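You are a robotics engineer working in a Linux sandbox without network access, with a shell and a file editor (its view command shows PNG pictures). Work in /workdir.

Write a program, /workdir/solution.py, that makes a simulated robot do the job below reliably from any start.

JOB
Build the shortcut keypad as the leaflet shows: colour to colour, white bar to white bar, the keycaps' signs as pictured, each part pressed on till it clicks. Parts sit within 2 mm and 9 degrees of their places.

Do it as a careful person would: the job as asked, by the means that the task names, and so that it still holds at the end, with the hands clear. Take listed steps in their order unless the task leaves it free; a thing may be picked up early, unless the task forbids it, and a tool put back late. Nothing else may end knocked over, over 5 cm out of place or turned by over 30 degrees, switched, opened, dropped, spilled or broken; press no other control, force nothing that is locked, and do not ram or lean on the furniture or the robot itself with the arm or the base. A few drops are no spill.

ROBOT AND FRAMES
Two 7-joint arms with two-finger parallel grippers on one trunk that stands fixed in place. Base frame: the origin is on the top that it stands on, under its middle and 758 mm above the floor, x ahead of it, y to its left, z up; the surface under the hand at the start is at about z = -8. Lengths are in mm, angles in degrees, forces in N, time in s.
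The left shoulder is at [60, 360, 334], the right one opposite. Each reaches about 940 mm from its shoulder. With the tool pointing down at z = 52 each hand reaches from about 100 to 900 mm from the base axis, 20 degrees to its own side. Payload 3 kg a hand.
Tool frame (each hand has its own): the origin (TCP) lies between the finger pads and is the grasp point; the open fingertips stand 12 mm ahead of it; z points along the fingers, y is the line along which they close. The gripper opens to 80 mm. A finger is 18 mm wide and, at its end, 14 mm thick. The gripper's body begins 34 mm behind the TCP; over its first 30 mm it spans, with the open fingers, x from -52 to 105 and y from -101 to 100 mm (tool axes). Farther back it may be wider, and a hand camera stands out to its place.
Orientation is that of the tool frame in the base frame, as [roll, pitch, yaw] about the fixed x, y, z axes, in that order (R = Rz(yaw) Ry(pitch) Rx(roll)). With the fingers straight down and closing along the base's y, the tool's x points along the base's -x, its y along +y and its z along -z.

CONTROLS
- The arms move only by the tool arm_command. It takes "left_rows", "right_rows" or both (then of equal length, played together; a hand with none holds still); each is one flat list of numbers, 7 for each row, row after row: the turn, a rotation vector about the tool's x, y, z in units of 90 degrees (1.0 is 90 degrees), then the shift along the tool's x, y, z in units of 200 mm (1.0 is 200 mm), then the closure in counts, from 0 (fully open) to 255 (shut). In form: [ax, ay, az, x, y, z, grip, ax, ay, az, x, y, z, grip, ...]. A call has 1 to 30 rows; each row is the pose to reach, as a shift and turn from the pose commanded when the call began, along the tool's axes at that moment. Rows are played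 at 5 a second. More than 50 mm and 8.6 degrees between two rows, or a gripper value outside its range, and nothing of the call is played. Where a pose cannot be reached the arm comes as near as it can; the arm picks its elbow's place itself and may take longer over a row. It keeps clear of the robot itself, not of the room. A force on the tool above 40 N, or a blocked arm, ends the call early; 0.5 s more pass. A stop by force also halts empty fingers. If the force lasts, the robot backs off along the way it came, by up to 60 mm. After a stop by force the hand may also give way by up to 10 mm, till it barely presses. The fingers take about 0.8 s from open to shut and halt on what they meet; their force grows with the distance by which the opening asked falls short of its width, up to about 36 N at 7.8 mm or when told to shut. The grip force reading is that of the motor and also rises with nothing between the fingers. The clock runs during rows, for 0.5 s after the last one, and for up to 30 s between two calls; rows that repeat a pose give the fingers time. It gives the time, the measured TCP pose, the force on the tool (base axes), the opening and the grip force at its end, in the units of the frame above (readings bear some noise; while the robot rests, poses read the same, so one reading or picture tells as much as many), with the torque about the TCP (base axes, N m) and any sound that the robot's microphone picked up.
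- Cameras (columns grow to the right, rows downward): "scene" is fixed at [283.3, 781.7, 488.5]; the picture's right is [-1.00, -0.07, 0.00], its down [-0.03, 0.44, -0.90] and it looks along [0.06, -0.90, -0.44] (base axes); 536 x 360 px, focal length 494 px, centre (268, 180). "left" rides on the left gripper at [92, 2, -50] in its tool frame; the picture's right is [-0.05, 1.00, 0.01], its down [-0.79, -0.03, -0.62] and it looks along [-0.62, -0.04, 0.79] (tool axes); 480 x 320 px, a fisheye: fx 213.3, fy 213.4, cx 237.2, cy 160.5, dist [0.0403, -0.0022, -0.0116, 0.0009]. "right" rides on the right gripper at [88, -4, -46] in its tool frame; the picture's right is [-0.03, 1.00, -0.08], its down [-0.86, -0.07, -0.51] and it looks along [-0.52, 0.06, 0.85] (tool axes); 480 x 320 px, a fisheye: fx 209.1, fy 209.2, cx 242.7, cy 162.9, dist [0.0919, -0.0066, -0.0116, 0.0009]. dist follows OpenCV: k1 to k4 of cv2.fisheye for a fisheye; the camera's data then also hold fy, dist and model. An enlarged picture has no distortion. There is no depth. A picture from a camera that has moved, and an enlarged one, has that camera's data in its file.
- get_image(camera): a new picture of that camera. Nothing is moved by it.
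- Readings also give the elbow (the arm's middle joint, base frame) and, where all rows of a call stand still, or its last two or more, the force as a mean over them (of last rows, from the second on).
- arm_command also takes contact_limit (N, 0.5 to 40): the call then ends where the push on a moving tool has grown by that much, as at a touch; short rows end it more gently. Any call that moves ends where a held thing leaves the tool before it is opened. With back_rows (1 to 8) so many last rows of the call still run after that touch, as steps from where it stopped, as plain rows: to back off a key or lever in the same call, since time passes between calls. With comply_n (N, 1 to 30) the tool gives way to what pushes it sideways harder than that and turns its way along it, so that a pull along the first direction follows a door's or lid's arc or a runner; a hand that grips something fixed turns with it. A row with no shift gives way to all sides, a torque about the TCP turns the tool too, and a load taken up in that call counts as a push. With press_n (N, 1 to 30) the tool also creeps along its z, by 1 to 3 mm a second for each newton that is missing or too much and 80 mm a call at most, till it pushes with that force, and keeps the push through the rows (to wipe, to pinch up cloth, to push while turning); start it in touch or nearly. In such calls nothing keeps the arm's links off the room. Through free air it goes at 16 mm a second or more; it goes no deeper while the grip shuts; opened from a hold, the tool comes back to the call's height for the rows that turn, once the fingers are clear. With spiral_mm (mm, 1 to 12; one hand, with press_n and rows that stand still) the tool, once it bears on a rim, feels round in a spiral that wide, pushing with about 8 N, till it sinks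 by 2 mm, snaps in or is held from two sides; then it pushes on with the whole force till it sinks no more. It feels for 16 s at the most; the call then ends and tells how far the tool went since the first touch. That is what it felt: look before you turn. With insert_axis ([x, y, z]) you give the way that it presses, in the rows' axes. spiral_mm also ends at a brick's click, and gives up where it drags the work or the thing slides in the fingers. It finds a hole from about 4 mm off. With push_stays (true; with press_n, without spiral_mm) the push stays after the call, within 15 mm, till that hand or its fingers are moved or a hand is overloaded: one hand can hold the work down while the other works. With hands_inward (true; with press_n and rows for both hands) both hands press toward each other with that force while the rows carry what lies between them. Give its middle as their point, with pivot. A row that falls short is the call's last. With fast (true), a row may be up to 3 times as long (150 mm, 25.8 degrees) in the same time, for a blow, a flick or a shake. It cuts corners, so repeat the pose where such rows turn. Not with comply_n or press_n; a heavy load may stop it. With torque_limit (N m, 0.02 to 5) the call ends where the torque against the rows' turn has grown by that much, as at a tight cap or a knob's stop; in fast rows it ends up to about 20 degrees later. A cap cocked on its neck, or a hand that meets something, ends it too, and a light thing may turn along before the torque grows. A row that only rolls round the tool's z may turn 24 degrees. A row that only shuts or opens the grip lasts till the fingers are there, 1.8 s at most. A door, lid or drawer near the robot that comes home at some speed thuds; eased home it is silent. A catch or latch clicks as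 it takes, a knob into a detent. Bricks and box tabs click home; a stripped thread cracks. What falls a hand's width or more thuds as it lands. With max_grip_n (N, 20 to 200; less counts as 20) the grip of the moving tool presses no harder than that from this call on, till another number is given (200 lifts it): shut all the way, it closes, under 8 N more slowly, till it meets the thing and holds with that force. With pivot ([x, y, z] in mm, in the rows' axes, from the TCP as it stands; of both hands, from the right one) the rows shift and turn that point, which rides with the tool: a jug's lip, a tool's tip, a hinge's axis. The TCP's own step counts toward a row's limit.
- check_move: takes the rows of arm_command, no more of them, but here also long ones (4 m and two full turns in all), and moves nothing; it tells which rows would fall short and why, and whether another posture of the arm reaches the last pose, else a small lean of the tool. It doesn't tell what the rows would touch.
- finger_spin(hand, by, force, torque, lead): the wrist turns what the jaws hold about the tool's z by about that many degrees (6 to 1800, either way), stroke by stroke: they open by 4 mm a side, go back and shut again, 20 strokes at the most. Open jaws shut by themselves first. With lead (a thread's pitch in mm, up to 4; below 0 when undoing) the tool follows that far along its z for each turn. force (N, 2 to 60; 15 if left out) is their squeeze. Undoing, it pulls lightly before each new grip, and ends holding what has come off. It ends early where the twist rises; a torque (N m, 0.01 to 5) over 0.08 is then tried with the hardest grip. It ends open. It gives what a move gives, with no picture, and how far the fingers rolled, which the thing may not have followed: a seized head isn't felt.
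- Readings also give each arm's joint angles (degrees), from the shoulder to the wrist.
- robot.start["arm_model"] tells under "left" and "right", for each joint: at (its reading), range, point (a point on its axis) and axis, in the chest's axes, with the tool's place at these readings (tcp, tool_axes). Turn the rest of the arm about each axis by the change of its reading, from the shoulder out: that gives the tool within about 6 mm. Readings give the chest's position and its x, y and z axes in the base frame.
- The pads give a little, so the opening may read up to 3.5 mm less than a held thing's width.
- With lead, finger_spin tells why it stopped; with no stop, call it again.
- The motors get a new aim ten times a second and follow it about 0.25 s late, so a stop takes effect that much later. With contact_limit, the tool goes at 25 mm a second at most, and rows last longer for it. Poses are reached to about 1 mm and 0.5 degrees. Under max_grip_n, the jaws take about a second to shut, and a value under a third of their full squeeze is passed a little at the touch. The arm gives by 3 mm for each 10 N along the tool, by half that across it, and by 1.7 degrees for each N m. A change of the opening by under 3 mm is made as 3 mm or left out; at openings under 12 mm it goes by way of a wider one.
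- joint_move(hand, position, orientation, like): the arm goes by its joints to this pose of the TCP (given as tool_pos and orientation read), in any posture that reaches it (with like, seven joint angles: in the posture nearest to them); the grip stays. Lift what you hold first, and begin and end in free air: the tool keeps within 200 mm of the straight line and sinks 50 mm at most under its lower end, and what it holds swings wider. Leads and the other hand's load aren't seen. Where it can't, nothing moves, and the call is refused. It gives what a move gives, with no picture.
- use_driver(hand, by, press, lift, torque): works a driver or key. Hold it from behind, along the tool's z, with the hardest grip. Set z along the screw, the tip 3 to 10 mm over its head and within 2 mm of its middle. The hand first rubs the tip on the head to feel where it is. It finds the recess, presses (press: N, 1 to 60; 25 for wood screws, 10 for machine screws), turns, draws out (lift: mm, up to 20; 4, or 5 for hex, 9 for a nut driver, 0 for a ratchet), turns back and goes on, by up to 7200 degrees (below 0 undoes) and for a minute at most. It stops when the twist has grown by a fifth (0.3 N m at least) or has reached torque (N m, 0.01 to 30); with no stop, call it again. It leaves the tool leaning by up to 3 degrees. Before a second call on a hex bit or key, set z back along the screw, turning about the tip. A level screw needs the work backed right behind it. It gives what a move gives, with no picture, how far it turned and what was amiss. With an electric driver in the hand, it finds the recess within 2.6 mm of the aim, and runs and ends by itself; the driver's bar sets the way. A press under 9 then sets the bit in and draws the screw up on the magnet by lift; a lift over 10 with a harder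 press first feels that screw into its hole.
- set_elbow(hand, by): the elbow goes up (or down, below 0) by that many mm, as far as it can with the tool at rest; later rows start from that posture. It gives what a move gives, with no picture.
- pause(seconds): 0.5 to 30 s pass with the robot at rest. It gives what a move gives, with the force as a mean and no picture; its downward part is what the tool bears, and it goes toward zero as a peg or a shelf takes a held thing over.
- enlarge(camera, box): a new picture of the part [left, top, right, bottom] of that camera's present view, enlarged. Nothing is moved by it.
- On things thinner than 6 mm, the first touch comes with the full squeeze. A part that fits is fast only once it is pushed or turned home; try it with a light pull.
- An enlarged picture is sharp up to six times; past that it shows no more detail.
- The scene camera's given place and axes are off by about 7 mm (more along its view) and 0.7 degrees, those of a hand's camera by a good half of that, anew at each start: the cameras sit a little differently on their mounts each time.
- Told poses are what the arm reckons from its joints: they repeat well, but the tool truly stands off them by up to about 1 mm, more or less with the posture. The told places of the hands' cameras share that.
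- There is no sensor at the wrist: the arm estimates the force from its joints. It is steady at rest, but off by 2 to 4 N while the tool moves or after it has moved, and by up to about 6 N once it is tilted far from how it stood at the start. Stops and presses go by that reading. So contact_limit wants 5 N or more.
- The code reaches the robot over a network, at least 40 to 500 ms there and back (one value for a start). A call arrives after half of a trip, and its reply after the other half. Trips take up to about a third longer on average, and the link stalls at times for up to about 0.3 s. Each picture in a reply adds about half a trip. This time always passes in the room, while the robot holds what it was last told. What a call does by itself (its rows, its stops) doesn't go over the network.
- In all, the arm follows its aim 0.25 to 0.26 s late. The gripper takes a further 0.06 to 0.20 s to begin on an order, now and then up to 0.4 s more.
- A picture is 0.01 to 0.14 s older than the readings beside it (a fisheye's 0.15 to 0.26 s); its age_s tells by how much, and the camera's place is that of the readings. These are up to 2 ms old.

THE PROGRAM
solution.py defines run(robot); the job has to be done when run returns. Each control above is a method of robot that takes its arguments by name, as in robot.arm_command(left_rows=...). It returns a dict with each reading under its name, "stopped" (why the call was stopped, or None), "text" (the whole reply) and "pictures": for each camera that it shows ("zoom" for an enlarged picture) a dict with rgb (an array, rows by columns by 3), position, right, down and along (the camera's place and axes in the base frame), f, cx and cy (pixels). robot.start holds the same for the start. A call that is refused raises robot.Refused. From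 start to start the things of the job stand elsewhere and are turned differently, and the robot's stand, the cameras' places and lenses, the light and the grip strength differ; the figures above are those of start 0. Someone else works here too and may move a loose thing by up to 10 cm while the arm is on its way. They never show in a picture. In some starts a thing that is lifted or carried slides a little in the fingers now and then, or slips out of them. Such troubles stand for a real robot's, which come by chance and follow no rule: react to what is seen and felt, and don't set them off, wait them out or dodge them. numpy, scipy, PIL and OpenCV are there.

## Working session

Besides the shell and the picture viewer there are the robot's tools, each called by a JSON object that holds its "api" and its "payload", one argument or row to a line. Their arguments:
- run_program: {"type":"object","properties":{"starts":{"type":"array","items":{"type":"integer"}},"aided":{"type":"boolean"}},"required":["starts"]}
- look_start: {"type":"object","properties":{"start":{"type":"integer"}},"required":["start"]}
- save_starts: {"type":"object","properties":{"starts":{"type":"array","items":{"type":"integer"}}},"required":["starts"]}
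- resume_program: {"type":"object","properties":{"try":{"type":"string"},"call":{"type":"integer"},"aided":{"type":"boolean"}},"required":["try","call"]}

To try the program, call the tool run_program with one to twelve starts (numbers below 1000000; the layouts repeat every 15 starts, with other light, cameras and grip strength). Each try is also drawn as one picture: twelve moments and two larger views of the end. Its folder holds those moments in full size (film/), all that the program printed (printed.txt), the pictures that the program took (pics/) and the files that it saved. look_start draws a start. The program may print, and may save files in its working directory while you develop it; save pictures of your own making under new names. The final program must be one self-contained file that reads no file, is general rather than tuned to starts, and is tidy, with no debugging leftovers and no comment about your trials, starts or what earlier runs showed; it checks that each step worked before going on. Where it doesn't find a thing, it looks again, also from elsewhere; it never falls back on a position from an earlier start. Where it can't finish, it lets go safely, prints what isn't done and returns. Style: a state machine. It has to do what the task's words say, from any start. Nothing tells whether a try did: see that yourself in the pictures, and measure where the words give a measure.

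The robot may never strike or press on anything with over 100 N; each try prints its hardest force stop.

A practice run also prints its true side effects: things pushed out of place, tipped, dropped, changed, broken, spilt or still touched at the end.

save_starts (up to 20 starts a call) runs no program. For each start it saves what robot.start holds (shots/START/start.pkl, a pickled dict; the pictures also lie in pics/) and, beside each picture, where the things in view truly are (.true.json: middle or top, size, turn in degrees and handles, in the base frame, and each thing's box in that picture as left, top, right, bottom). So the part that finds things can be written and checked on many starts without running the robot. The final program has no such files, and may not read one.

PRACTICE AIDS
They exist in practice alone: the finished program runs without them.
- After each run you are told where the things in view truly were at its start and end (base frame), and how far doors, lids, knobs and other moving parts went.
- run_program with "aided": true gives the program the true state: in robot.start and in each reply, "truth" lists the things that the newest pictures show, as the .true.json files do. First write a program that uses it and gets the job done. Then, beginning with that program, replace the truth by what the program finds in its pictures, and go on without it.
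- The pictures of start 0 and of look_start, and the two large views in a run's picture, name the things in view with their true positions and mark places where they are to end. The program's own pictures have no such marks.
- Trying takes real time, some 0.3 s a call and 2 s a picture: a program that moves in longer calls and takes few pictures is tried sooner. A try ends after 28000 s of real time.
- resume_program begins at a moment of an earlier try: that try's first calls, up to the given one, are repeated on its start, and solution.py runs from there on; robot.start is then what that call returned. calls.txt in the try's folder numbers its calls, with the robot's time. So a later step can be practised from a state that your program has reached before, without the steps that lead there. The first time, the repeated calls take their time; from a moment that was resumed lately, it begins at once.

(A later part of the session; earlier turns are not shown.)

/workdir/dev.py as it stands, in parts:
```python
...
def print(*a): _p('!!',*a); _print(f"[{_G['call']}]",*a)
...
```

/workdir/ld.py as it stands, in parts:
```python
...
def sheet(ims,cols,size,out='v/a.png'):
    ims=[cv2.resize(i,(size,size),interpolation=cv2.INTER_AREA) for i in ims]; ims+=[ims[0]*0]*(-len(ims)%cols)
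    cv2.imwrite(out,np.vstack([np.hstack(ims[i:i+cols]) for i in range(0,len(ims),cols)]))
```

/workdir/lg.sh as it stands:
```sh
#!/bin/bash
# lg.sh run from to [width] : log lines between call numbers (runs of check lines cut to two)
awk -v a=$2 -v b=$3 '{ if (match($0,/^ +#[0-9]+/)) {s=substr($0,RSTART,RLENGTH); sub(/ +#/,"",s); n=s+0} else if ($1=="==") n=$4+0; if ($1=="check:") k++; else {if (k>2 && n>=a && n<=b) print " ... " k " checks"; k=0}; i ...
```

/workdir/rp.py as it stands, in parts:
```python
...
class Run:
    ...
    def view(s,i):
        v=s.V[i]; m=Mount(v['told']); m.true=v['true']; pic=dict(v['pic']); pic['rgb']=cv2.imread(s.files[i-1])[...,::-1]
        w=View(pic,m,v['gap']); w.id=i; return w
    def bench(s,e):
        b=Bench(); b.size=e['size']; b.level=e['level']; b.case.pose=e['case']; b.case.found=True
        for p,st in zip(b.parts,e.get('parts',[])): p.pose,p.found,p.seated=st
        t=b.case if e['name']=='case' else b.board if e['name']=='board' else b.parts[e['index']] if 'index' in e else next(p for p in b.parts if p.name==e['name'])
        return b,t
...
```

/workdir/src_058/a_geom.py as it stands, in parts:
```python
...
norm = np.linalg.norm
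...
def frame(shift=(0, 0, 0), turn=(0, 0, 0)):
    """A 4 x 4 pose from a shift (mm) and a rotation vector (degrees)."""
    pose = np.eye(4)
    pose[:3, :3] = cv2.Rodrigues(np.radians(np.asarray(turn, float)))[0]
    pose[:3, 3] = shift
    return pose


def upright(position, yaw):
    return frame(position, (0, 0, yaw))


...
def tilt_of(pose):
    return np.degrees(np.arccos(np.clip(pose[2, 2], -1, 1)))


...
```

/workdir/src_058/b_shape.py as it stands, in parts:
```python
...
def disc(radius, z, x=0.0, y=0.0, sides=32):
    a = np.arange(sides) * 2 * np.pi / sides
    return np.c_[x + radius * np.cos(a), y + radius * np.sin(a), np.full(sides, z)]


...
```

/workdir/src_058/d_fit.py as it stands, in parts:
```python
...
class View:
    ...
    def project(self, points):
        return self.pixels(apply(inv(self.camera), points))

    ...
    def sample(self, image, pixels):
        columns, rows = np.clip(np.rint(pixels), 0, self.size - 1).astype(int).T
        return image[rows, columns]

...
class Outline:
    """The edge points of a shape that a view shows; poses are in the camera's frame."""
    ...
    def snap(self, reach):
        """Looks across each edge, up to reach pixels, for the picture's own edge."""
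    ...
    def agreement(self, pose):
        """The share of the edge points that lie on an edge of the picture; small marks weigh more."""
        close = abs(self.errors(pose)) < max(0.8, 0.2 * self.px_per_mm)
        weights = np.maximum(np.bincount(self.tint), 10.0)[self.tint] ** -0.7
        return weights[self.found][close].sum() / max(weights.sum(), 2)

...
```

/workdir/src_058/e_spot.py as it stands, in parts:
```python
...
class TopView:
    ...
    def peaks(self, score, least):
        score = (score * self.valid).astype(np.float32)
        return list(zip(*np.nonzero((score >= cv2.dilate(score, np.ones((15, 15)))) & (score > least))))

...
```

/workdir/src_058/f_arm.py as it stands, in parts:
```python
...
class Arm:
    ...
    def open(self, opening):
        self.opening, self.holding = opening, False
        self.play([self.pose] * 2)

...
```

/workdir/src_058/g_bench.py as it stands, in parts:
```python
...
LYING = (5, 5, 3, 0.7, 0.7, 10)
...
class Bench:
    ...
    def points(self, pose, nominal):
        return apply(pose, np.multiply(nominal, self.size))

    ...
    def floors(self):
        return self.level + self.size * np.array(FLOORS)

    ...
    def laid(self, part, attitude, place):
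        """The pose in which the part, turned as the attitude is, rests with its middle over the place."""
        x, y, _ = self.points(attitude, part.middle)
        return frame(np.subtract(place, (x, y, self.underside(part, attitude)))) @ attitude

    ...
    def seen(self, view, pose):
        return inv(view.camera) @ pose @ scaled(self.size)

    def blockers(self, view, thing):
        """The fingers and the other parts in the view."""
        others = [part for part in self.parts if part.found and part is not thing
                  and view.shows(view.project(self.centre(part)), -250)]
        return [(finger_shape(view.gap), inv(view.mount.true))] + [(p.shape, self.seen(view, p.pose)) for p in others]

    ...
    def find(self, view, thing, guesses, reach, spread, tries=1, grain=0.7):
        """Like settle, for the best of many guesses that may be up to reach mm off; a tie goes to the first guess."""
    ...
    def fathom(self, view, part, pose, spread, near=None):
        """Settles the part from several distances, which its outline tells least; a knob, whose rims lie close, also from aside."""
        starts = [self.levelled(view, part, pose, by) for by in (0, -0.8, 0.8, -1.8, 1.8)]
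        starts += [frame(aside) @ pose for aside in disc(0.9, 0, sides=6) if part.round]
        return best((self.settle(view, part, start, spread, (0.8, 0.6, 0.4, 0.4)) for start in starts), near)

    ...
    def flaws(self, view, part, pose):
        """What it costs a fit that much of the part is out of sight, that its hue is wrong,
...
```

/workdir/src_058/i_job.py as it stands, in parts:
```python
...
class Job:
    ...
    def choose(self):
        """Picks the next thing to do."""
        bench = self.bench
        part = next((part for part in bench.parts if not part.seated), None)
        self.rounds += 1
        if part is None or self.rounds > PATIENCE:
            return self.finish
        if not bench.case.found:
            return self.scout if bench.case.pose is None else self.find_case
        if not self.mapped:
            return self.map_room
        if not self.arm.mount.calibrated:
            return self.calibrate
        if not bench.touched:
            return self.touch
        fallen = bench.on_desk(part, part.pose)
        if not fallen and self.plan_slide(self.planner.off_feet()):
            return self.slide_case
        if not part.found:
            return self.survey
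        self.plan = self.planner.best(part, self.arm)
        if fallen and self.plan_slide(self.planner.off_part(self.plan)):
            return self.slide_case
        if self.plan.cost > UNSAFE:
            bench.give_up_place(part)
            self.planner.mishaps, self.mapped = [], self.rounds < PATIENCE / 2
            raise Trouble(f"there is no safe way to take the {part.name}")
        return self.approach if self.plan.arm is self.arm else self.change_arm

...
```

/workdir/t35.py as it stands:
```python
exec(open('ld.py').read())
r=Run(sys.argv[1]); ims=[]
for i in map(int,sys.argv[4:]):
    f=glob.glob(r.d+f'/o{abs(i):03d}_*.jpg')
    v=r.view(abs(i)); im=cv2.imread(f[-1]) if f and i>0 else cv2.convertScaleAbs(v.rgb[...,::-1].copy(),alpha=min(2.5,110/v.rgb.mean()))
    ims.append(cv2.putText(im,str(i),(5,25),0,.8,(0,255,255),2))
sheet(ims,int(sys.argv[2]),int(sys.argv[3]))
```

View /workdir/v/a.png

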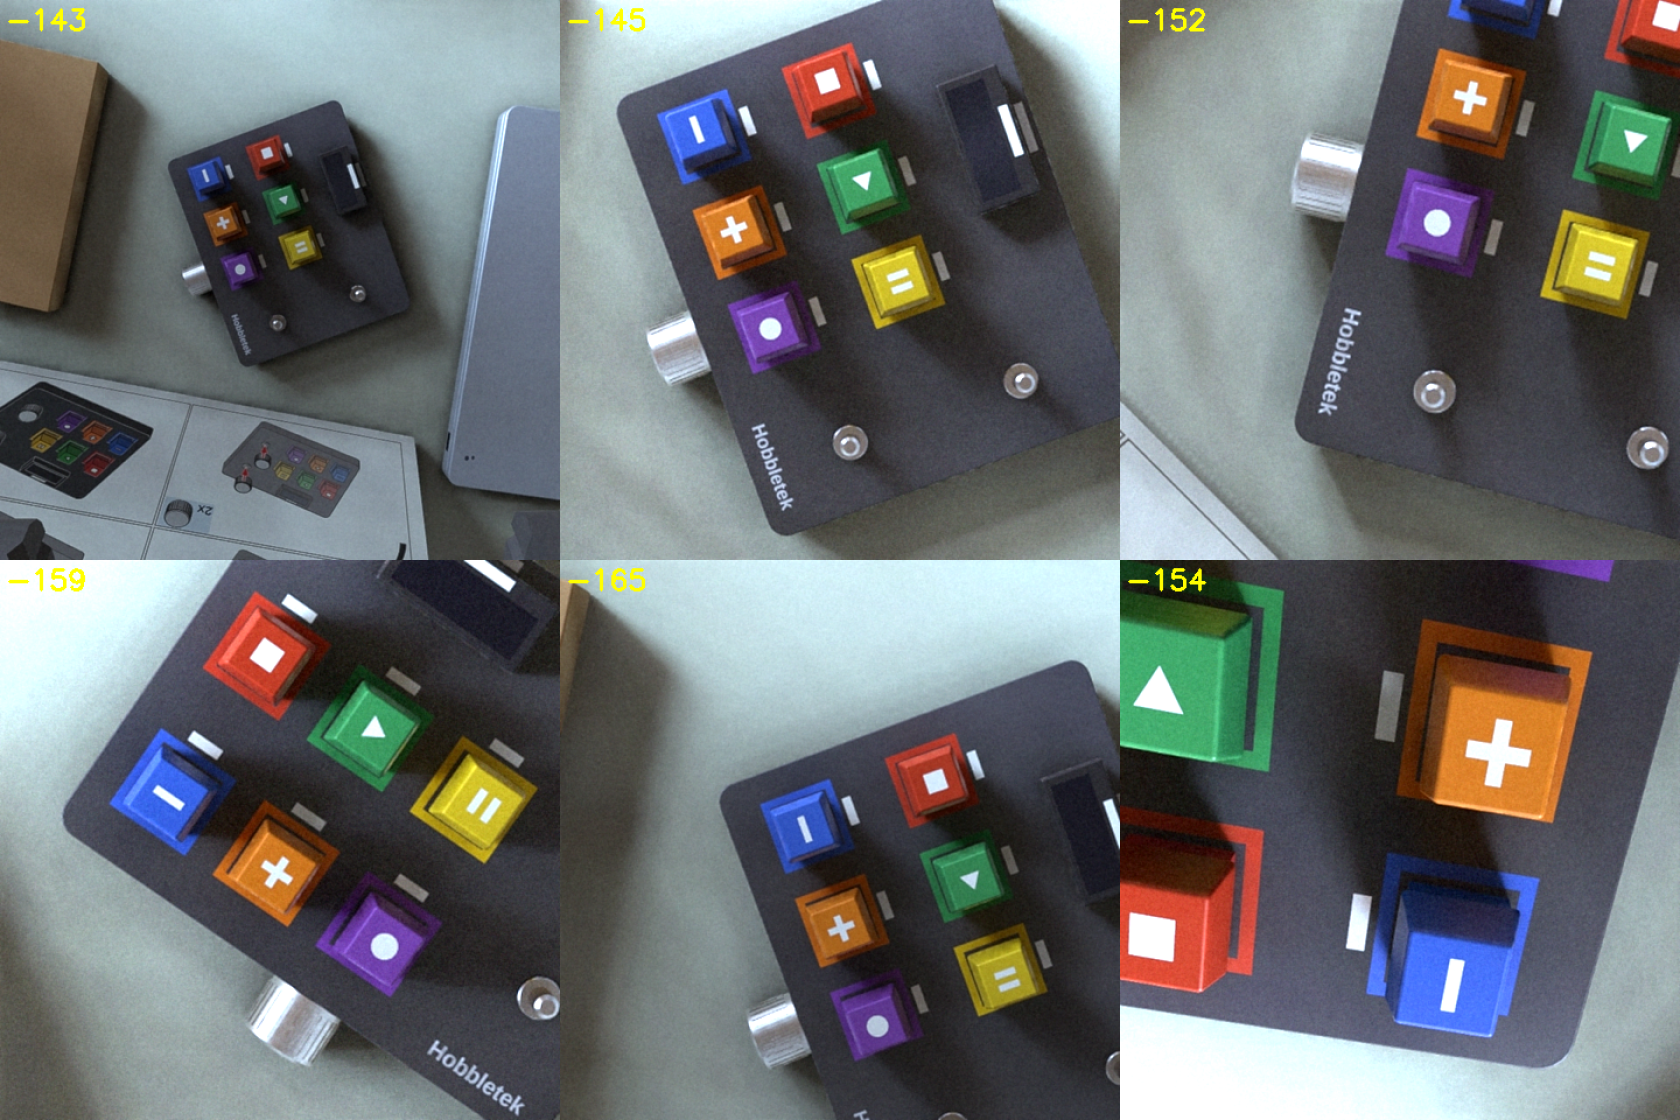

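```bash
cd /workdir && cat src/d_fit.py ld.py; sed -n 1,25p src/c_kit.py
```

```text
# ---------------------------------------------------------------- pictures and model fitting

GLARE = 200  # next to anything this bright, an edge counts whatever its colours


def camera_pose(picture):
    left, _, right = np.linalg.svd(np.array([picture["right"], picture["down"], picture["along"]], float).T)
    pose = frame(picture["position"])
    pose[:3, :3] = left @ right
    return pose


class Mount:
    """Where a hand's camera sits on the tool: as told, and as calibrated."""

    def __init__(self, told):
        self.told = told
        self.true = told.copy()
        self.calibrated = False


class View:
    """An enlarged, and so undistorted, picture of a hand's camera."""

    def __init__(self, picture, mount, gap):
        self.rgb = np.ascontiguousarray(picture["rgb"], np.uint8)
        self.f = picture["f"]
        self.centre = np.array([picture["cx"], picture["cy"]]) - 0.5
        self.size = np.array(self.rgb.shape[1::-1])
        self.mount, self.gap = mount, gap
        self.tool = camera_pose(picture) @ inv(mount.told)
        self.log = np.log(self.rgb.astype(np.float32) + np.float32(6 + 0.15 * self.rgb.mean()))

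    @property
    def camera(self):
        return self.tool @ self.mount.true

    def pixels(self, local):
        return local[..., :2] / np.maximum(local[..., 2:], 1.0) * self.f + self.centre

    def project(self, points):
        return self.pixels(apply(inv(self.camera), points))

    def on_level(self, pixels, z):
        """Where the rays through these pixels meet the height z."""
        flat = (np.asarray(pixels, float) - self.centre) / self.f
        camera = self.camera
        rays = np.concatenate([flat, np.ones_like(flat[..., :1])], -1) @ camera[:3, :3].T
        return camera[:3, 3] + rays * (z - camera[2, 3]) / np.minimum(rays[..., 2:], -1e-3)

    def sample(self, image, pixels):
        columns, rows = np.clip(np.rint(pixels), 0, self.size - 1).astype(int).T
        return image[rows, columns]

    def shows(self, pixels, margin=3):
        return ((pixels > margin) & (pixels < self.size - 1 - margin)).all(-1)


def hidden(points, eye, solids):
    """Which points lie behind one of the convex solids, seen from the eye."""
    behind = np.zeros(len(points), bool)
    for walls in solids:
        start = points @ walls[:, :3].T + walls[:, 3] + 0.1
        rise = walls[:, :3] @ eye + walls[:, 3] + 0.1 - start
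        meets = -start / np.where(abs(rise) < 1e-9, 1e-9, rise)
        behind |= np.where(rise < 0, meets, 0).max(1, initial=0) < np.where(rise >= 0, meets, 1).min(1, initial=1)
    return behind


class Outline:
    """The edge points of a shape that a view shows; poses are in the camera's frame."""

    def __init__(self, view, shape, pose, blockers=()):
        table, eye = shape.table, inv(pose)[:3, 3]
        sight = unit(eye - table[:, :3])
        first, second = (table[:, 9:12] * sight).sum(1) > 0.03, (table[:, 12:15] * sight).sum(1) > 0.03
        keep = (first != second) | (first & (table[:, 17] > 0))
        keep[keep] = ~hidden(table[keep, :3], eye, shape.solids)
        facing = keep.sum()
        for other, other_pose in blockers:
            back = inv(other_pose)
            keep[keep] = ~hidden(apply(back @ pose, table[keep, :3]), back[:3, 3], other.solids)
        keep[keep] = view.shows(view.pixels(apply(pose, table[keep, :3])))
        table, sight, outer = table[keep], sight[keep], (first != second)[keep]
        across = unit(np.cross(table[:, 3:6], sight))
        across *= np.sign((across * table[:, 6:9]).sum(1))[:, None]
        bulge = np.where(outer[:, None], -across, unit(table[:, 9:12] + table[:, 12:15]))
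        self.view = view
        self.in_sight = keep.sum() / max(facing, 1)
        self.points = table[:, :3] + bulge * table[:, 16:17]
        self.tint = table[:, 15].astype(int)
        self.tints = shape.tints
        self.pixels = self.at(pose)
        along = unit(view.pixels(apply(pose, self.points + 0.1 * table[:, 3:6])) - self.pixels)
        normals = along[:, ::-1] * (1, -1)
        inward = view.pixels(apply(pose, self.points + 0.1 * across)) - self.pixels
        self.normals = normals * np.sign((normals * inward).sum(1))[:, None]
        depth = apply(pose, self.points)[:, 2].mean() if len(table) else pose[2, 3]
        self.px_per_mm = view.f / max(depth, 20.0)

    def at(self, pose):
        return self.view.pixels(apply(pose, self.points))

    def snap(self, reach):
        """Looks across each edge, up to reach pixels, for the picture's own edge."""
        if not len(self.points):
            self.targets, self.found = self.pixels, np.zeros(0, bool)
            return
        steps = np.arange(-np.ceil(reach) - 4, np.ceil(reach) + 4.1, 0.5)
        along = self.normals[:, ::-1] * (1, -1)
        profile = 0
        for side in np.linspace(-1, 1, 7) * np.clip(0.4 * self.px_per_mm, 1, 4):
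            grid = ((self.pixels + side * along)[:, None] + steps[:, None] * self.normals[:, None]).astype(np.float32)
            profile = profile + cv2.remap(self.view.log, grid, None, cv2.INTER_LINEAR, borderMode=cv2.BORDER_REPLICATE)
        slope = gaussian_filter1d(profile, 2.0, axis=1, order=1) * (2 / 7)
        wanted = np.array([contrasts(*t).T if t else np.zeros((3, 2)) for t in self.tints])[self.tint]
        steep = norm(slope, axis=2)
        tinted = (self.tint > 0) & (self.view.sample(self.view.rgb, self.pixels + steps[0] * self.normals).min(1) < GLARE)
        strength = np.sqrt(steep * np.where(tinted[:, None], (slope @ wanted).max(2).clip(0), steep))
        middle, inner = strength[:, 1:-1], steps[1:-1]
        peaks = (middle >= strength[:, :-2]) & (middle >= strength[:, 2:]) & (abs(inner) <= reach)
        merit = peaks * middle ** 0.7 * np.exp(-0.7 * (inner / reach) ** 2)
        k, rows = merit.argmax(1) + 1, np.arange(len(merit))
        before, top, after = strength[rows, k - 1], strength[rows, k], strength[rows, k + 1]
        offset = steps[k] + 0.25 * np.clip((before - after) / np.minimum(before - 2 * top + after, -1e-9), -1, 1)
        self.targets = self.pixels + offset[:, None] * self.normals
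        self.found = peaks[rows, k - 1] & (top > 0.025)

    def errors(self, pose):
        return ((self.at(pose) - self.targets) * self.normals).sum(1)[self.found]

    def agreement(self, pose):
        """The share of the edge points that lie on an edge of the picture; small marks weigh more."""
        close = abs(self.errors(pose)) < max(0.8, 0.2 * self.px_per_mm)
        weights = np.maximum(np.bincount(self.tint), 10.0)[self.tint] ** -0.7
        return weights[self.found][close].sum() / max(weights.sum(), 2)

    def off_hue(self, colour):
        """How far the picture's hue just inside the edges of this paint is from that paint's, in steps from paint to paint;
        for a bare part, from grey."""
        painted = np.array([(tint[0] if tint else None) == colour for tint in self.tints])[self.tint]
        rgb = self.view.sample(self.view.rgb, (self.pixels + 1.2 * self.px_per_mm * self.normals)[painted])
        chroma = (rgb @ CHROMA / (rgb.mean(1, keepdims=True) + 10)).sum(0) / max(len(rgb), 1)
        if colour is None:
            return np.interp(norm(chroma), (0.2, 0.4), (0, 1))
        step = np.interp((bearing(chroma) - HUES["red"]) % 360 + HUES["red"], [*HUES.values(), HUES["red"] + 360], range(7))
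        return np.interp(norm(chroma), (0, 0.25), (0.8, min(abs(wrap(step - list(HUES).index(colour), 6)), 1.5)))


def refine(terms, poses_of, start, spread, reaches=(1.0, 0.6, 0.4, 0.4)):
    """Moves the parameters till the shapes' edges lie on the pictures' edges.

    terms: (view, shape, blockers); poses_of(parameters) gives each term's pose in its camera's frame;
    spread: how far each parameter is expected to lie from zero.
    Gives the parameters and each term's agreement.
    """
    x, spread = np.array(start, float), np.asarray(spread, float)
    for reach in reaches:
        outlines = [Outline(view, shape, pose, blockers) for (view, shape, blockers), pose in zip(terms, poses_of(x))]
        noise, tolerance = [], []
        for outline in outlines:
            pixels = max(reach * outline.px_per_mm, 1.5 + reach)
            outline.snap(pixels)
            noise += [max(0.7, 0.12 * outline.px_per_mm)] * outline.found.sum()
            tolerance += [pixels / 4] * outline.found.sum()

        def errors(at):
            return np.concatenate([outline.errors(pose) for outline, pose in zip(outlines, poses_of(at))])

        now = errors(x)
        slopes = np.array([(errors(x + 1e-3 * step) - now) / 1e-3 for step in np.eye(len(x))]).T
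        change = np.zeros(len(x))
        for _ in range(6):
            weight = 1 / (1 + ((now + slopes @ change) / tolerance) ** 2) ** 2 / np.square(noise)
            change = -np.linalg.solve(slopes.T * weight @ slopes + np.diag(spread ** -2),
                                      slopes.T @ (weight * now) + x / spread ** 2)
        x += change
    return x, [outline.agreement(pose) for outline, pose in zip(outlines, poses_of(x))]


def edge_maps(image, tints):
    """For each tint and each of 16 directions, how much of an edge each pixel has (0 to 1)."""
    image = cv2.GaussianBlur(image, (0, 0), 0.7)
    gx, gy = cv2.Sobel(image, cv2.CV_32F, 1, 0, scale=0.125), cv2.Sobel(image, cv2.CV_32F, 0, 1, scale=0.125)
    maps = np.zeros((len(tints), 16) + image.shape[:2], np.float32)
    for i, tint in enumerate(tints):
        wanted = contrasts(*tint)[0].astype(np.float32) if tint else None
        dx, dy = (gx @ wanted, gy @ wanted) if tint else (gx, gy)
        slopes = [dx * float(np.cos(k * np.pi / 8)) + dy * float(np.sin(k * np.pi / 8)) for k in range(8)]
        slopes = slopes + [-s for s in slopes] if tint else [norm(s, axis=2) for s in slopes] * 2
        for k in range(16):
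            excess = np.maximum(slopes[k] - abs(slopes[(k + 4) % 16]), 0)
            maps[i, k] = excess / (excess + 0.08)
    return maps


def search(view, shape, guesses, reach, grain, blockers=()):
    """Slides each guessed pose (camera frame) over the picture, up to reach mm in steps of grain mm.

    Gives (score, index of the guess, shift in pixels), best first.
    """
    outlines = [Outline(view, shape, guess, blockers) for guess in guesses]
    seen = [outline for outline in outlines if len(outline.points) >= 8]
    if not seen:
        return []
    shrink = max(1.0, grain * seen[0].px_per_mm)
    half = int(np.ceil(reach * seen[0].px_per_mm / shrink))
    every = np.vstack([outline.pixels for outline in seen])
    corner = every.min(0) - (half + 2) * shrink
    extent = np.ceil((every.max(0) - corner) / shrink).astype(int) + half + 3
    warp = np.array([[shrink, 0, corner[0]], [0, shrink, corner[1]]])
    image = cv2.warpAffine(cv2.GaussianBlur(view.log, (0, 0), 0.4 * shrink), warp, (int(extent[0]), int(extent[1])),
                           flags=cv2.INTER_LINEAR | cv2.WARP_INVERSE_MAP, borderMode=cv2.BORDER_REPLICATE)
    windows = sliding_window_view(edge_maps(image, shape.tints), (2 * half + 1,) * 2, axis=(2, 3))
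    results = []
    for index, outline in enumerate(outlines):
        if len(outline.points) < 8:
            continue
        some = np.unique(np.linspace(0, len(outline.points) - 1, 160).astype(int))
        cell = np.rint((outline.pixels[some] - corner) / shrink).astype(int) - half
        way = np.rint(bearing(outline.normals[some].T) / 22.5).astype(int) % 16
        votes = windows[outline.tint[some], way, cell[:, 1], cell[:, 0]].mean(0)
        row, column = np.unravel_index(votes.argmax(), votes.shape)
        results.append((float(votes[row, column]), index, (np.array([column, row]) - half) * shrink))
    return sorted(results, key=lambda result: -result[0])

exec(open('rp.py').read())
def pname(n): return n.replace('key switch','switch').replace('volume ','')
def load(d):
    r=Run(d); D=pickle.load(open(r.d+'/data.pkl','rb')); return r,D
def mkbench(D):
    b=Bench(); b.size=D['size']; b.level=D['level']; b.case.pose=D['case']; b.case.found=True; b.paints=D['paints']
    for p in b.parts: p.pose=np.eye(4)
    return b
def target(r,e):
    v=r.view(e['view']); c=[t for t in e['truth'] if t['name']==e['name']]
    return v,min(c,key=lambda t:norm(v.project(np.array(t['centre'],float))-v.size/2)) if c else None
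RUNS=['039_start%d'%s for s in (16,17,20,22,23)]
def sheet(ims,cols,size,out='v/a.png'):
    ims=[cv2.resize(i,(size,size),interpolation=cv2.INTER_AREA) for i in ims]; ims+=[ims[0]*0]*(-len(ims)%cols)
    cv2.imwrite(out,np.vstack([np.hstack(ims[i:i+cols]) for i in range(0,len(ims),cols)]))


# ---------------------------------------------------------------- the kit
# Sizes are nominal (mm); the kit's true size is measured. The case's frame lies in its printed marks, on the
# green socket, with x toward the knobs. A part's frame lies in its foot and is parallel to it once the part sits.

SOCKETS = {"yellow": (31.0, 0.0), "green": (0.0, 0.0), "red": (-31.0, 0.0),
           "purple": (31.0, -40.68), "orange": (0.0, -40.68), "blue": (-31.0, -40.68)}
SLOT = (0.0, 39.6)
SHAFTS = ((72.66, 25.18), (72.66, -31.01))
FLOORS = (3.6, -0.3, -20.3, 10.1)  # the parts' board, the case's top, the desk, a seated switch's top
TIPPED = 8
LYING_TILTS = {"display": (39, 90, 180), "switch": (77, 90, 136), "keycap": (98.5, 180), "knob": (88,)}
LEANING_TILTS = (20, 42, 64, 115, 160)
MARKS = oblong(92, 114, 0, 0, 1)
CASE_TOP = oblong(144.9, 119.6, -0.3, 21.4, -4.09)
CASE_WALLS = np.vstack([flanks(CASE_TOP), *(disc(3, 12, *xy, 8) for xy in SHAFTS)])
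BOARD_TOP = oblong(230.7, 163.7, 0)
BOARD_WALLS = flanks(BOARD_TOP - (0, 0, 1.5))


def board_shape():
    shape = Shape(5.0)
    shape.solid([BOARD_TOP - (0, 0, 24), BOARD_TOP], edges=False)
    shape.mark(BOARD_TOP)
```

```bash
cd /workdir && cat rp.py | head -30; sed -n '/def solid/,/def mark/p' src/b_shape.py; cat > t71.py <<'E'
exec(open('ld.py').read())
r=Run('059_start173'); ims=[]
def draw(b,v,t,p):
    im=v.rgb[...,::-1].copy(); o=Outline(v,t.shape,b.seen(v,p),b.blockers(v,t)); o.snap(max(2,.4*o.px_per_mm))
    c=v.project(b.points(p,t.middle)); h=int(20*o.px_per_mm); k=400/(2*h)
    im=cv2.warpAffine(cv2.convertScaleAbs(im,alpha=1.5),np.array([[k,0,-k*(c[0]-h)],[0,k,-k*(c[1]-h)]]),(400,400))
    e=abs(((o.pixels-o.targets)*o.normals).sum(1))
    for u,f,q in zip(o.pixels,o.found,e): cv2.circle(im,tuple(int(x) for x in k*(u-c+h)),2,(0,255,0) if f and q<max(.8,.2*o.px_per_mm) else (255,0,255),-1)
    return im
for vid in (145,152,159,165):
    e=min((e for e in r.log if e['view']==vid),key=lambda e:norm(e['guess'][:2,3]-(360,35)))
    b,t=r.bench(e); v=r.view(vid); b.board.pose=[x for x in r.log if x['name']=='board'][0]['pose']
    ims.append(draw(b,v,t,e['pose']))
    for yaw in (19,199):
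        g=[b.laid(t,upright((0,0,0),yaw+d)@frame(turn=(88,0,0)),(360,35,b.floors().min())) for d in (0,-8,8)]
        p,q=b.find(v,t,g,5,LYING,3); p,q=b.fathom(v,t,p,LYING); print(vid,yaw,e['guess'][:3,3],round(q,2),b.flaws(v,t,p),b.points(p,t.middle)); ims.append(draw(b,v,t,p))
sheet(ims,3,400)
E
python t71.py
```

```text
import glob,pickle,time,sys
for _f in sorted(glob.glob('src/[a-h]_*.py')): exec(open(_f).read())
from mont import mont
np.set_printoptions(precision=2,suppress=True,linewidth=200)
def show(p): return f'{p[:3,3]}{turn_of(p).round(1)}'
class Run:
    def __init__(s,d):
        s.d=glob.glob('runs/'+d+'*')[0]; D=pickle.load(open(s.d+'/fits.pkl','rb')); s.log=D['log']; s.V=D['views']; s.files=sorted(glob.glob(s.d+'/pics/*_zoom.png'),key=lambda f:int(f.split('/')[-1].split('_')[0]))
        s.files=s.files[-len(s.V):]
    def view(s,i):
        v=s.V[i]; m=Mount(v['told']); m.true=v['true']; pic=dict(v['pic']); pic['rgb']=cv2.imread(s.files[i-1])[...,::-1]
        w=View(pic,m,v['gap']); w.id=i; return w
    def bench(s,e):
        b=Bench(); b.size=e['size']; b.level=e['level']; b.case.pose=e['case']; b.case.found=True
        for p,st in zip(b.parts,e.get('parts',[])): p.pose,p.found,p.seated=st
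        t=b.case if e['name']=='case' else b.board if e['name']=='board' else b.parts[e['index']] if 'index' in e else next(p for p in b.parts if p.name==e['name'])
        return b,t
def overlay(view,shape,pose,blockers=(),text=None):
    im=cv2.convertScaleAbs(view.rgb[...,::-1].copy(),alpha=min(2.5,100/view.rgb.mean()))
    o=Outline(view,shape,pose,blockers); o.snap(max(2,.4*o.px_per_mm))
    e=abs(((o.pixels-o.targets)*o.normals).sum(1))
    for u,f,k in zip(o.pixels,o.found,e): cv2.circle(im,(int(u[0]*16),int(u[1]*16)),20 if o.px_per_mm>4 else 10,(0,255,0) if f and k<max(.7,.17*o.px_per_mm) else (255,0,255),-1,cv2.LINE_AA,4)
    if text: cv2.putText(im,text,(3,14),0,.5,(0,255,255),1)
    return im
    def solid(self, rings, tint=None, rounding=0.0, creases=False, edges=True):
        """A convex body through level rings of corners, lowest first."""
        corners = np.vstack(rings)
        self.corners = np.vstack([self.corners, corners])
        walls = np.unique(ConvexHull(corners).equations.round(5), axis=0)
        self.solids.append(walls)
        if not edges:
            return
        middle, n = corners.mean(0), len(rings[0])
        faces = [unit(np.cross(np.roll(low, -1, axis=0) - low, high - low)) for low, high in zip(rings, rings[1:])]
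        faces = [np.tile([0, 0, -1.0], (n, 1))] + faces + [np.tile([0, 0, 1.0], (n, 1))]
        for k, ring in enumerate(rings):
            for i in range(n):
                a, b = ring[i], ring[(i + 1) % n]
                self.edge(a, b, middle - a, (faces[k][i], faces[k + 1][i]), tint, rounding, creases)
                if k:
                    self.edge(rings[k - 1][i], a, middle - a, (faces[k][i - 1], faces[k][i]),
                              tint, rounding, creases and n == 4)

    def plug(self, rings):
        """A dark body under a part; it lies in shadow, and so has no edges, unless it is seen from below."""
        self.solid(rings, edges=False)
        for ring in rings:
            self.mark(ring[::-1])
145 19 [360.04  33.48  15.9 ] 0.41 0.0 [361.96  36.26   3.92]
145 199 [360.04  33.48  15.9 ] 0.52 0.0 [360.78  35.74   0.4 ]
152 19 [360.32  32.23  15.9 ] 0.49 0.0 [359.45  35.03   4.4 ]
152 199 [360.32  32.23  15.9 ] 0.44 0.0 [360.62  35.93   2.55]
159 19 [356.77  32.66  15.9 ] 0.33 0.0 [358.98  33.89   4.27]
159 199 [356.77  32.66  15.9 ] 0.42 0.0 [359.43  35.85   5.54]
165 19 [358.08  32.53  15.9 ] 0.45 0.0 [361.14  34.76   1.36]
165 199 [358.08  32.53  15.9 ] 0.47 0.0 [361.36  36.49   4.3 ]
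```

View /workdir/v/a.png

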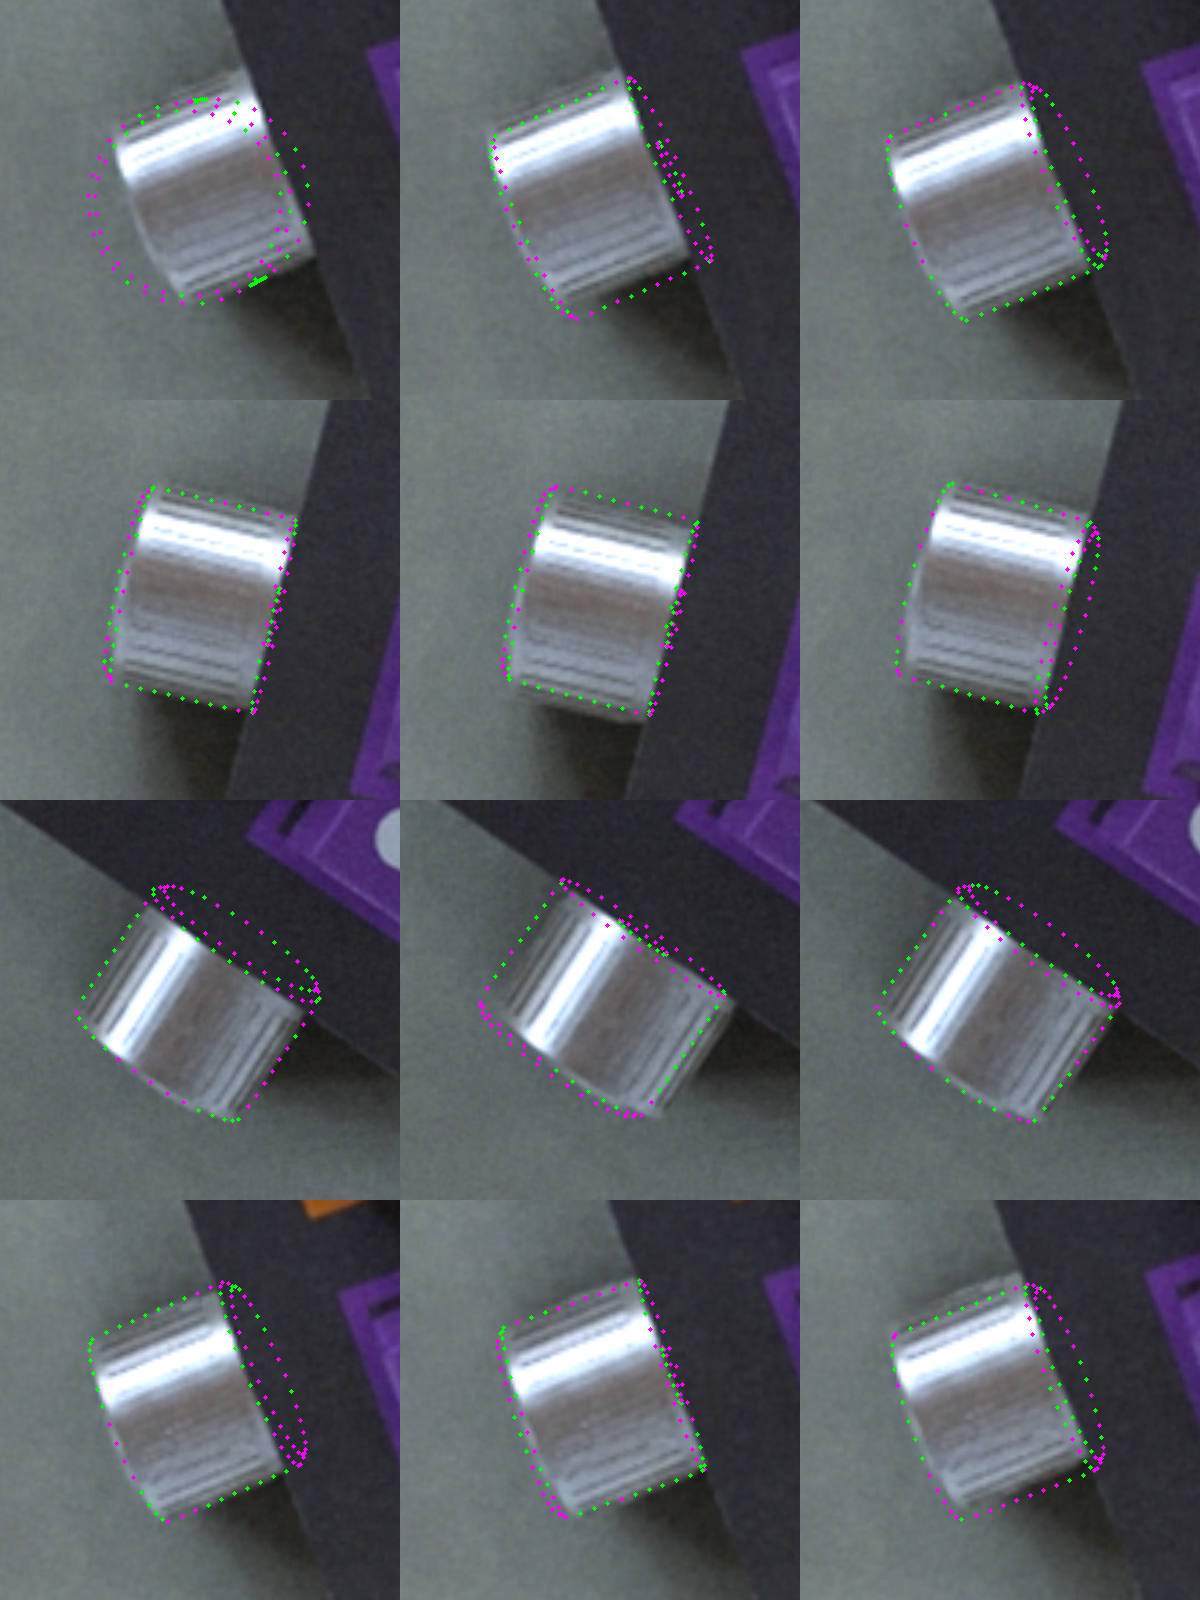

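```bash
cd /workdir && sed -n '/^def case_shape/,/^def /p;/^class Thing/,/^class Part/p' src/c_kit.py; cat sub.py; cat > t72.py <<'E'
exec(open('ld.py').read())
from multiprocessing import Pool
import random
cv2.setNumThreads(1)
src=open('src/d_fit.py').read().replace("self.found = peaks[rows, k - 1] & (top > 0.025)","self.found = peaks[rows, k - 1] & (top > 0.025); self.top=top; self.lum=np.exp(profile[rows,k].mean(1)/7)")
exec(src)
def stats(a):
    d,es=a; r=Run(d); out=[]
    for i in es:
        e=r.log[i]; b,t=r.bench(e); v=r.view(e['view']); P=b.seen(v,e['pose'])
        o=Outline(v,t.shape,P,b.blockers(v,t))
        if len(o.points)<5: continue
        reach=max(.4*o.px_per_mm,1.9); o.snap(reach); q=o.agreement(P); f=o.found.copy(); qs=[]
        for th in (.035,.05): o.found=f&(o.top>th); qs.append(o.agreement(P))
        # chance: same outline, shifted
        ch=[]
        for s in disc(2.0,0,sides=6):
            Q=frame(s)@P; o2=Outline(v,t.shape,Q,b.blockers(v,t)); o2.snap(reach); ch.append(o2.agreement(Q))
        out.append((d,e['view'],e['state'],t.name,q,*qs,np.median(ch),tilt_of(e['pose'])))
    return out
r=Run('059_start173'); A=stats(('059_start173',[i for i,e in enumerate(r.log) if e['view']>143 and e['q']>.4]))
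for a in A: print(a[1:4],np.array(a[4:]))
jobs=[]
for d in sorted(glob.glob('runs/059_*'))+sorted(glob.glob('runs/056_*')):
    d=d[5:]; r=Run(d); es=[i for i,e in enumerate(r.log) if e['state'] in('approach','survey') and e['index']>=0 and e['q']>.66]
    random.seed(1); kn=[i for i in es if r.log[i]['name'] in('knob','display')]; jobs.append((d,random.sample(es,min(len(es),12))+kn[:14]))
B=sum(Pool(2).map(stats,jobs),[])
for kind in ('display','switch','keycap','knob'):
  for st in ('survey','approach'):
    X=np.array([a[4:8] for a in B if kind in a[3] and a[2]==st]); X=np.c_[X,X[:,0]-X[:,3]]
    print(kind,st,len(X),'p5',np.percentile(X,5,axis=0),'med',np.median(X,0),'p95',np.percentile(X,95,axis=0))
E
python t72.py
```

```text
def case_shape():
    shape = Shape(3.1)
    for colour, (x, y) in SOCKETS.items():
        shape.mark(oblong(22.75, 22.75, 0, x, y), (colour, "dark"))
        shape.mark(oblong(17.93, 17.93, 0, x, y), ("dark", colour))
        shape.mark(oblong(8.8, 2.8, 0, x, y + 14.05), ("white", "dark"))
    shape.mark(oblong(15.6, 2.8, 0, 0, 52.79), ("white", "dark"))
    shape.solid([CASE_TOP - (0, 0, 20), CASE_TOP], edges=False)
    for x, y in SHAFTS:
        shape.solid([disc(3.2, z, x, y, 8) for z in (-0.3, 12.56)], edges=False)
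    return shape


def switch_shape(colour):
class Thing:
    """Something with an edge model; pose is where it was last seen, found whether that still holds."""

    def __init__(self, name, shape):
        self.name, self.shape = name, shape
        self.extent = np.ptp(shape.corners, axis=0)
        self.middle = shape.corners.min(0) + self.extent / 2
        self.pose = None
        self.found = self.round = False


class Part(Thing):
def sub(f,a,b):
    s=open(f).read(); assert s.count(a)==1,(f,a,s.count(a)); open(f,'w').write(s.replace(a,b))
def between(f,a,b,new):
    s=open(f).read(); assert s.count(a)==1,(f,a,s.count(a)); i=s.index(a); j=s.index(b,i+1) if b else len(s); open(f,'w').write(s[:i]+new+s[j:])
(144, 'survey', 'knob') [ 0.56  0.55  0.51  0.32 88.09]
(145, 'survey', 'knob') [0.42 0.39 0.36 0.25 0.  ]
(148, 'survey', 'knob') [ 0.5   0.48  0.47  0.35 88.13]
(149, 'survey', 'knob') [0.43 0.35 0.25 0.27 0.  ]
(150, 'survey', 'knob') [ 0.48  0.44  0.43  0.27 87.82]
(148, 'survey', 'knob') [ 0.46  0.45  0.36  0.17 87.56]
(152, 'survey', 'knob') [ 0.48  0.47  0.45  0.15 87.43]
(149, 'survey', 'knob') [0.33 0.22 0.16 0.23 0.  ]
(154, 'approach', 'knob') [0.55 0.48 0.38 0.42 0.  ]
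(155, 'approach', 'knob') [ 0.51  0.38  0.25  0.39 87.83]
(156, 'approach', 'knob') [0.5  0.36 0.23 0.38 0.  ]
(159, 'survey', 'knob') [ 0.45  0.31  0.25  0.23 88.07]
(158, 'survey', 'knob') [ 0.69  0.62  0.51  0.32 88.48]
(160, 'survey', 'knob') [ 0.48  0.45  0.42  0.16 88.2 ]
(161, 'survey', 'knob') [0.49 0.4  0.28 0.34 0.  ]
(163, 'approach', 'knob') [ 0.57  0.55  0.55  0.32 88.49]
(166, 'survey', 'knob') [ 0.46  0.33  0.28  0.25 88.15]
(165, 'survey', 'knob') [ 0.48  0.44  0.36  0.21 88.42]
(166, 'survey', 'knob') [0.44 0.36 0.26 0.34 0.  ]
(167, 'approach', 'knob') [ 0.59  0.42  0.36  0.28 87.93]
display survey 21 p5 [0.74 0.73 0.73 0.16 0.42] med [0.84 0.83 0.82 0.2  0.61] p95 [0.9  0.9  0.89 0.29 0.74]
display approach 58 p5 [0.8  0.79 0.78 0.12 0.53] med [0.92 0.92 0.91 0.21 0.71] p95 [1.   1.   1.   0.38 0.85]
switch survey 32 p5 [0.73 0.73 0.72 0.14 0.57] med [0.82 0.82 0.82 0.17 0.64] p95 [0.89 0.89 0.88 0.21 0.73]
switch approach 50 p5 [0.83 0.8  0.75 0.12 0.62] med [0.96 0.95 0.94 0.16 0.79] p95 [0.99 0.99 0.98 0.27 0.86]
keycap survey 35 p5 [0.76 0.76 0.76 0.02 0.66] med [0.89 0.89 0.89 0.07 0.83] p95 [0.99 0.99 0.99 0.16 0.95]
keycap approach 77 p5 [0.81 0.81 0.71 0.01 0.64] med [1.   1.   1.   0.04 0.94] p95 [1.   1.   1.   0.21 0.99]
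knob survey 52 p5 [0.67 0.65 0.62 0.2  0.43] med [0.74 0.73 0.7  0.22 0.51] p95 [0.82 0.82 0.81 0.26 0.59]
knob approach 88 p5 [0.77 0.75 0.66 0.19 0.51] med [0.88 0.87 0.84 0.24 0.64] p95 [0.96 0.96 0.95 0.33 0.72]
```

```bash
cd /workdir && python - <<'E'
s=open('t72.py').read()
s=s[:s.index("r=Run('059_start173')")].replace('(.035,.05)','(.035,.045)')+'''
jobs=[]
for d in sorted(glob.glob('runs/059_*'))+sorted(glob.glob('runs/053_*')):
    d=d[5:]; r=Run(d); bestv={}
    for i,e in enumerate(r.log):
        if e['state'] in('align','check') and e['q']>r.log[bestv.get(e['view'],i)]['q']-1e-9: bestv[e['view']]=i
    es=list(bestv.values()); random.seed(1); kn=[i for i in es if r.log[i]['name'] in('knob','display')]; jobs.append((d,random.sample(es,min(len(es),25))+kn[:14]))
B=sum(Pool(2).map(stats,jobs),[])
for kind in ('case','display','switch','keycap','knob'):
  for st in ('align','check'):
    X=np.array([a[4:8] for a in B if kind in a[3] and a[2]==st])
    print(kind,st,len(X),'min',X.min(0),'p5',np.percentile(X,5,axis=0),'med',np.median(X,0))
'''
open('t73.py','w').write(s)
E
python t73.py
```

```text
case align 130 min [0.73 0.73 0.73 0.02] p5 [0.85 0.84 0.83 0.03] med [0.96 0.96 0.96 0.06]
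case check 168 min [0.8  0.8  0.78 0.02] p5 [0.88 0.88 0.87 0.03] med [0.99 0.99 0.99 0.05]
display align 36 min [0.63 0.62 0.62 0.12] p5 [0.77 0.68 0.62 0.15] med [0.94 0.94 0.92 0.28]
display check 61 min [0.83 0.79 0.74 0.05] p5 [0.88 0.86 0.8  0.11] med [0.94 0.93 0.92 0.25]
switch align 17 min [0.89 0.83 0.82 0.14] p5 [0.89 0.87 0.83 0.16] med [0.96 0.96 0.96 0.21]
switch check 60 min [0.43 0.4  0.39 0.09] p5 [0.91 0.9  0.88 0.11] med [0.97 0.96 0.95 0.16]
keycap align 40 min [0.56 0.34 0.29 0.01] p5 [0.83 0.54 0.41 0.02] med [0.94 0.93 0.91 0.06]
keycap check 63 min [0.76 0.76 0.75 0.01] p5 [0.84 0.82 0.8  0.01] med [0.99 0.98 0.97 0.04]
knob align 59 min [0.81 0.76 0.68 0.2 ] p5 [0.83 0.76 0.69 0.23] med [0.95 0.92 0.89 0.28]
knob check 68 min [0.78 0.77 0.73 0.18] p5 [0.79 0.78 0.74 0.21] med [0.87 0.86 0.85 0.27]
```

```bash
cd /workdir && python t35.py 059_start183 3 560 -53 -54 -55; cat t64.py; ./lg.sh 059_start183 296 302 250
```

```text
exec(open('ld.py').read())
import types,time
r=Run(sys.argv[1]); s=int(sys.argv[1].split('start')[1])%15
e=next(e for e in r.log if e['state']=='approach' and e['view']>=int(sys.argv[2])); b,t=r.bench(e); b.board.pose=next(x for x in r.log if x['name']=='board')['pose']; b.board.pose=at_height(b.board.pose,b.floors()[0]); b.room=np.load(r.d+'/room.npy')
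st=pickle.load(open(f'shots/{s}/start.pkl','rb')); arms=[Arm(types.SimpleNamespace(start=st),x) for x in('left','right')]; P=Planner(b,arms)
e0=next(e for e in r.log if e['state']=='approach'); b0,_=r.bench(e0); P0=Planner(b0,arms); P0.lay_out_tray(); P.tray=P0.tray
t.pose=e['pose']
def show():
    t0=time.time(); pl=P.best(t,arms[0]); tool=pl.part.pose@pl.grasp
    print(f'{pl.part.name} cost {pl.cost:.1f} pick {P.cost(pl.arm,pl.part,pl.part.pose,pl.grasp):.1f}',pl.arm.side,'heading',round(yaw_of(tool@DOWN)),'tilt',round(tilt_of(tool@DOWN)),'fingers',np.array(P.finger_room(pl.part,pl.part.pose,pl.grasp)),'rest tilt',None if pl.rest is None else round(tilt_of(pl.rest)),'t',round(time.time()-t0,1))
show(); sh=P.case_shift(t); print('shift',sh, 'handle',P.case_handle(arms[0]).cost,P.case_handle(arms[0]).part.name)
c=b.case.pose
for k in (.33,.66,1): b.place_case(frame(sh*k)@c); show()
 #296 joint_move [ 34 16 -24 156 -66 1 103] [209.9, -298.8, 618.0] 
 find_loose v56 yellow switch q=0.97 [ 425.98 -244.67 -7.72][ 0. 0. 155.3] d [ 0.43 0. -0. ][0. 0. 0.] hue 0.01 tilt 0 under -20.5
== grip call 297 t=402 real=441 right yellow switch
 #299 3r [420.8, -241.8, 51.1] Fz 0.2 gap 19.8 
 CENTRE 0.6 [ 420.82 -242.3 7.31] calls 1 first [0.78 0.2 ] left [-0.02 0.5 ]
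 #300 19r {'contact_limit': 8} [421.4, -242.3, 26.9] Fz 0.4 gap 19.4 ['stopped in row 12 (right hand): the force on the tool changed by as much as was asked; the commanded pose now '] 
!! Setback in grip: the way down to the yellow switch is blocked
== recover call 300 t=407 real=447 right yellow switch
 #301 4r [420.6, -242.6, 57.9] Fz -0.3 gap 19.8 
!! Setback in choose: there is no safe way to take the yellow switch
== recover call 301 t=408 real=452 right yellow switch
 #302 2r [420.7, -242.4, 57.8] Fz -0.2 gap 19.8 
== map_room call 302 t=412 real=454 right yellow switch
```

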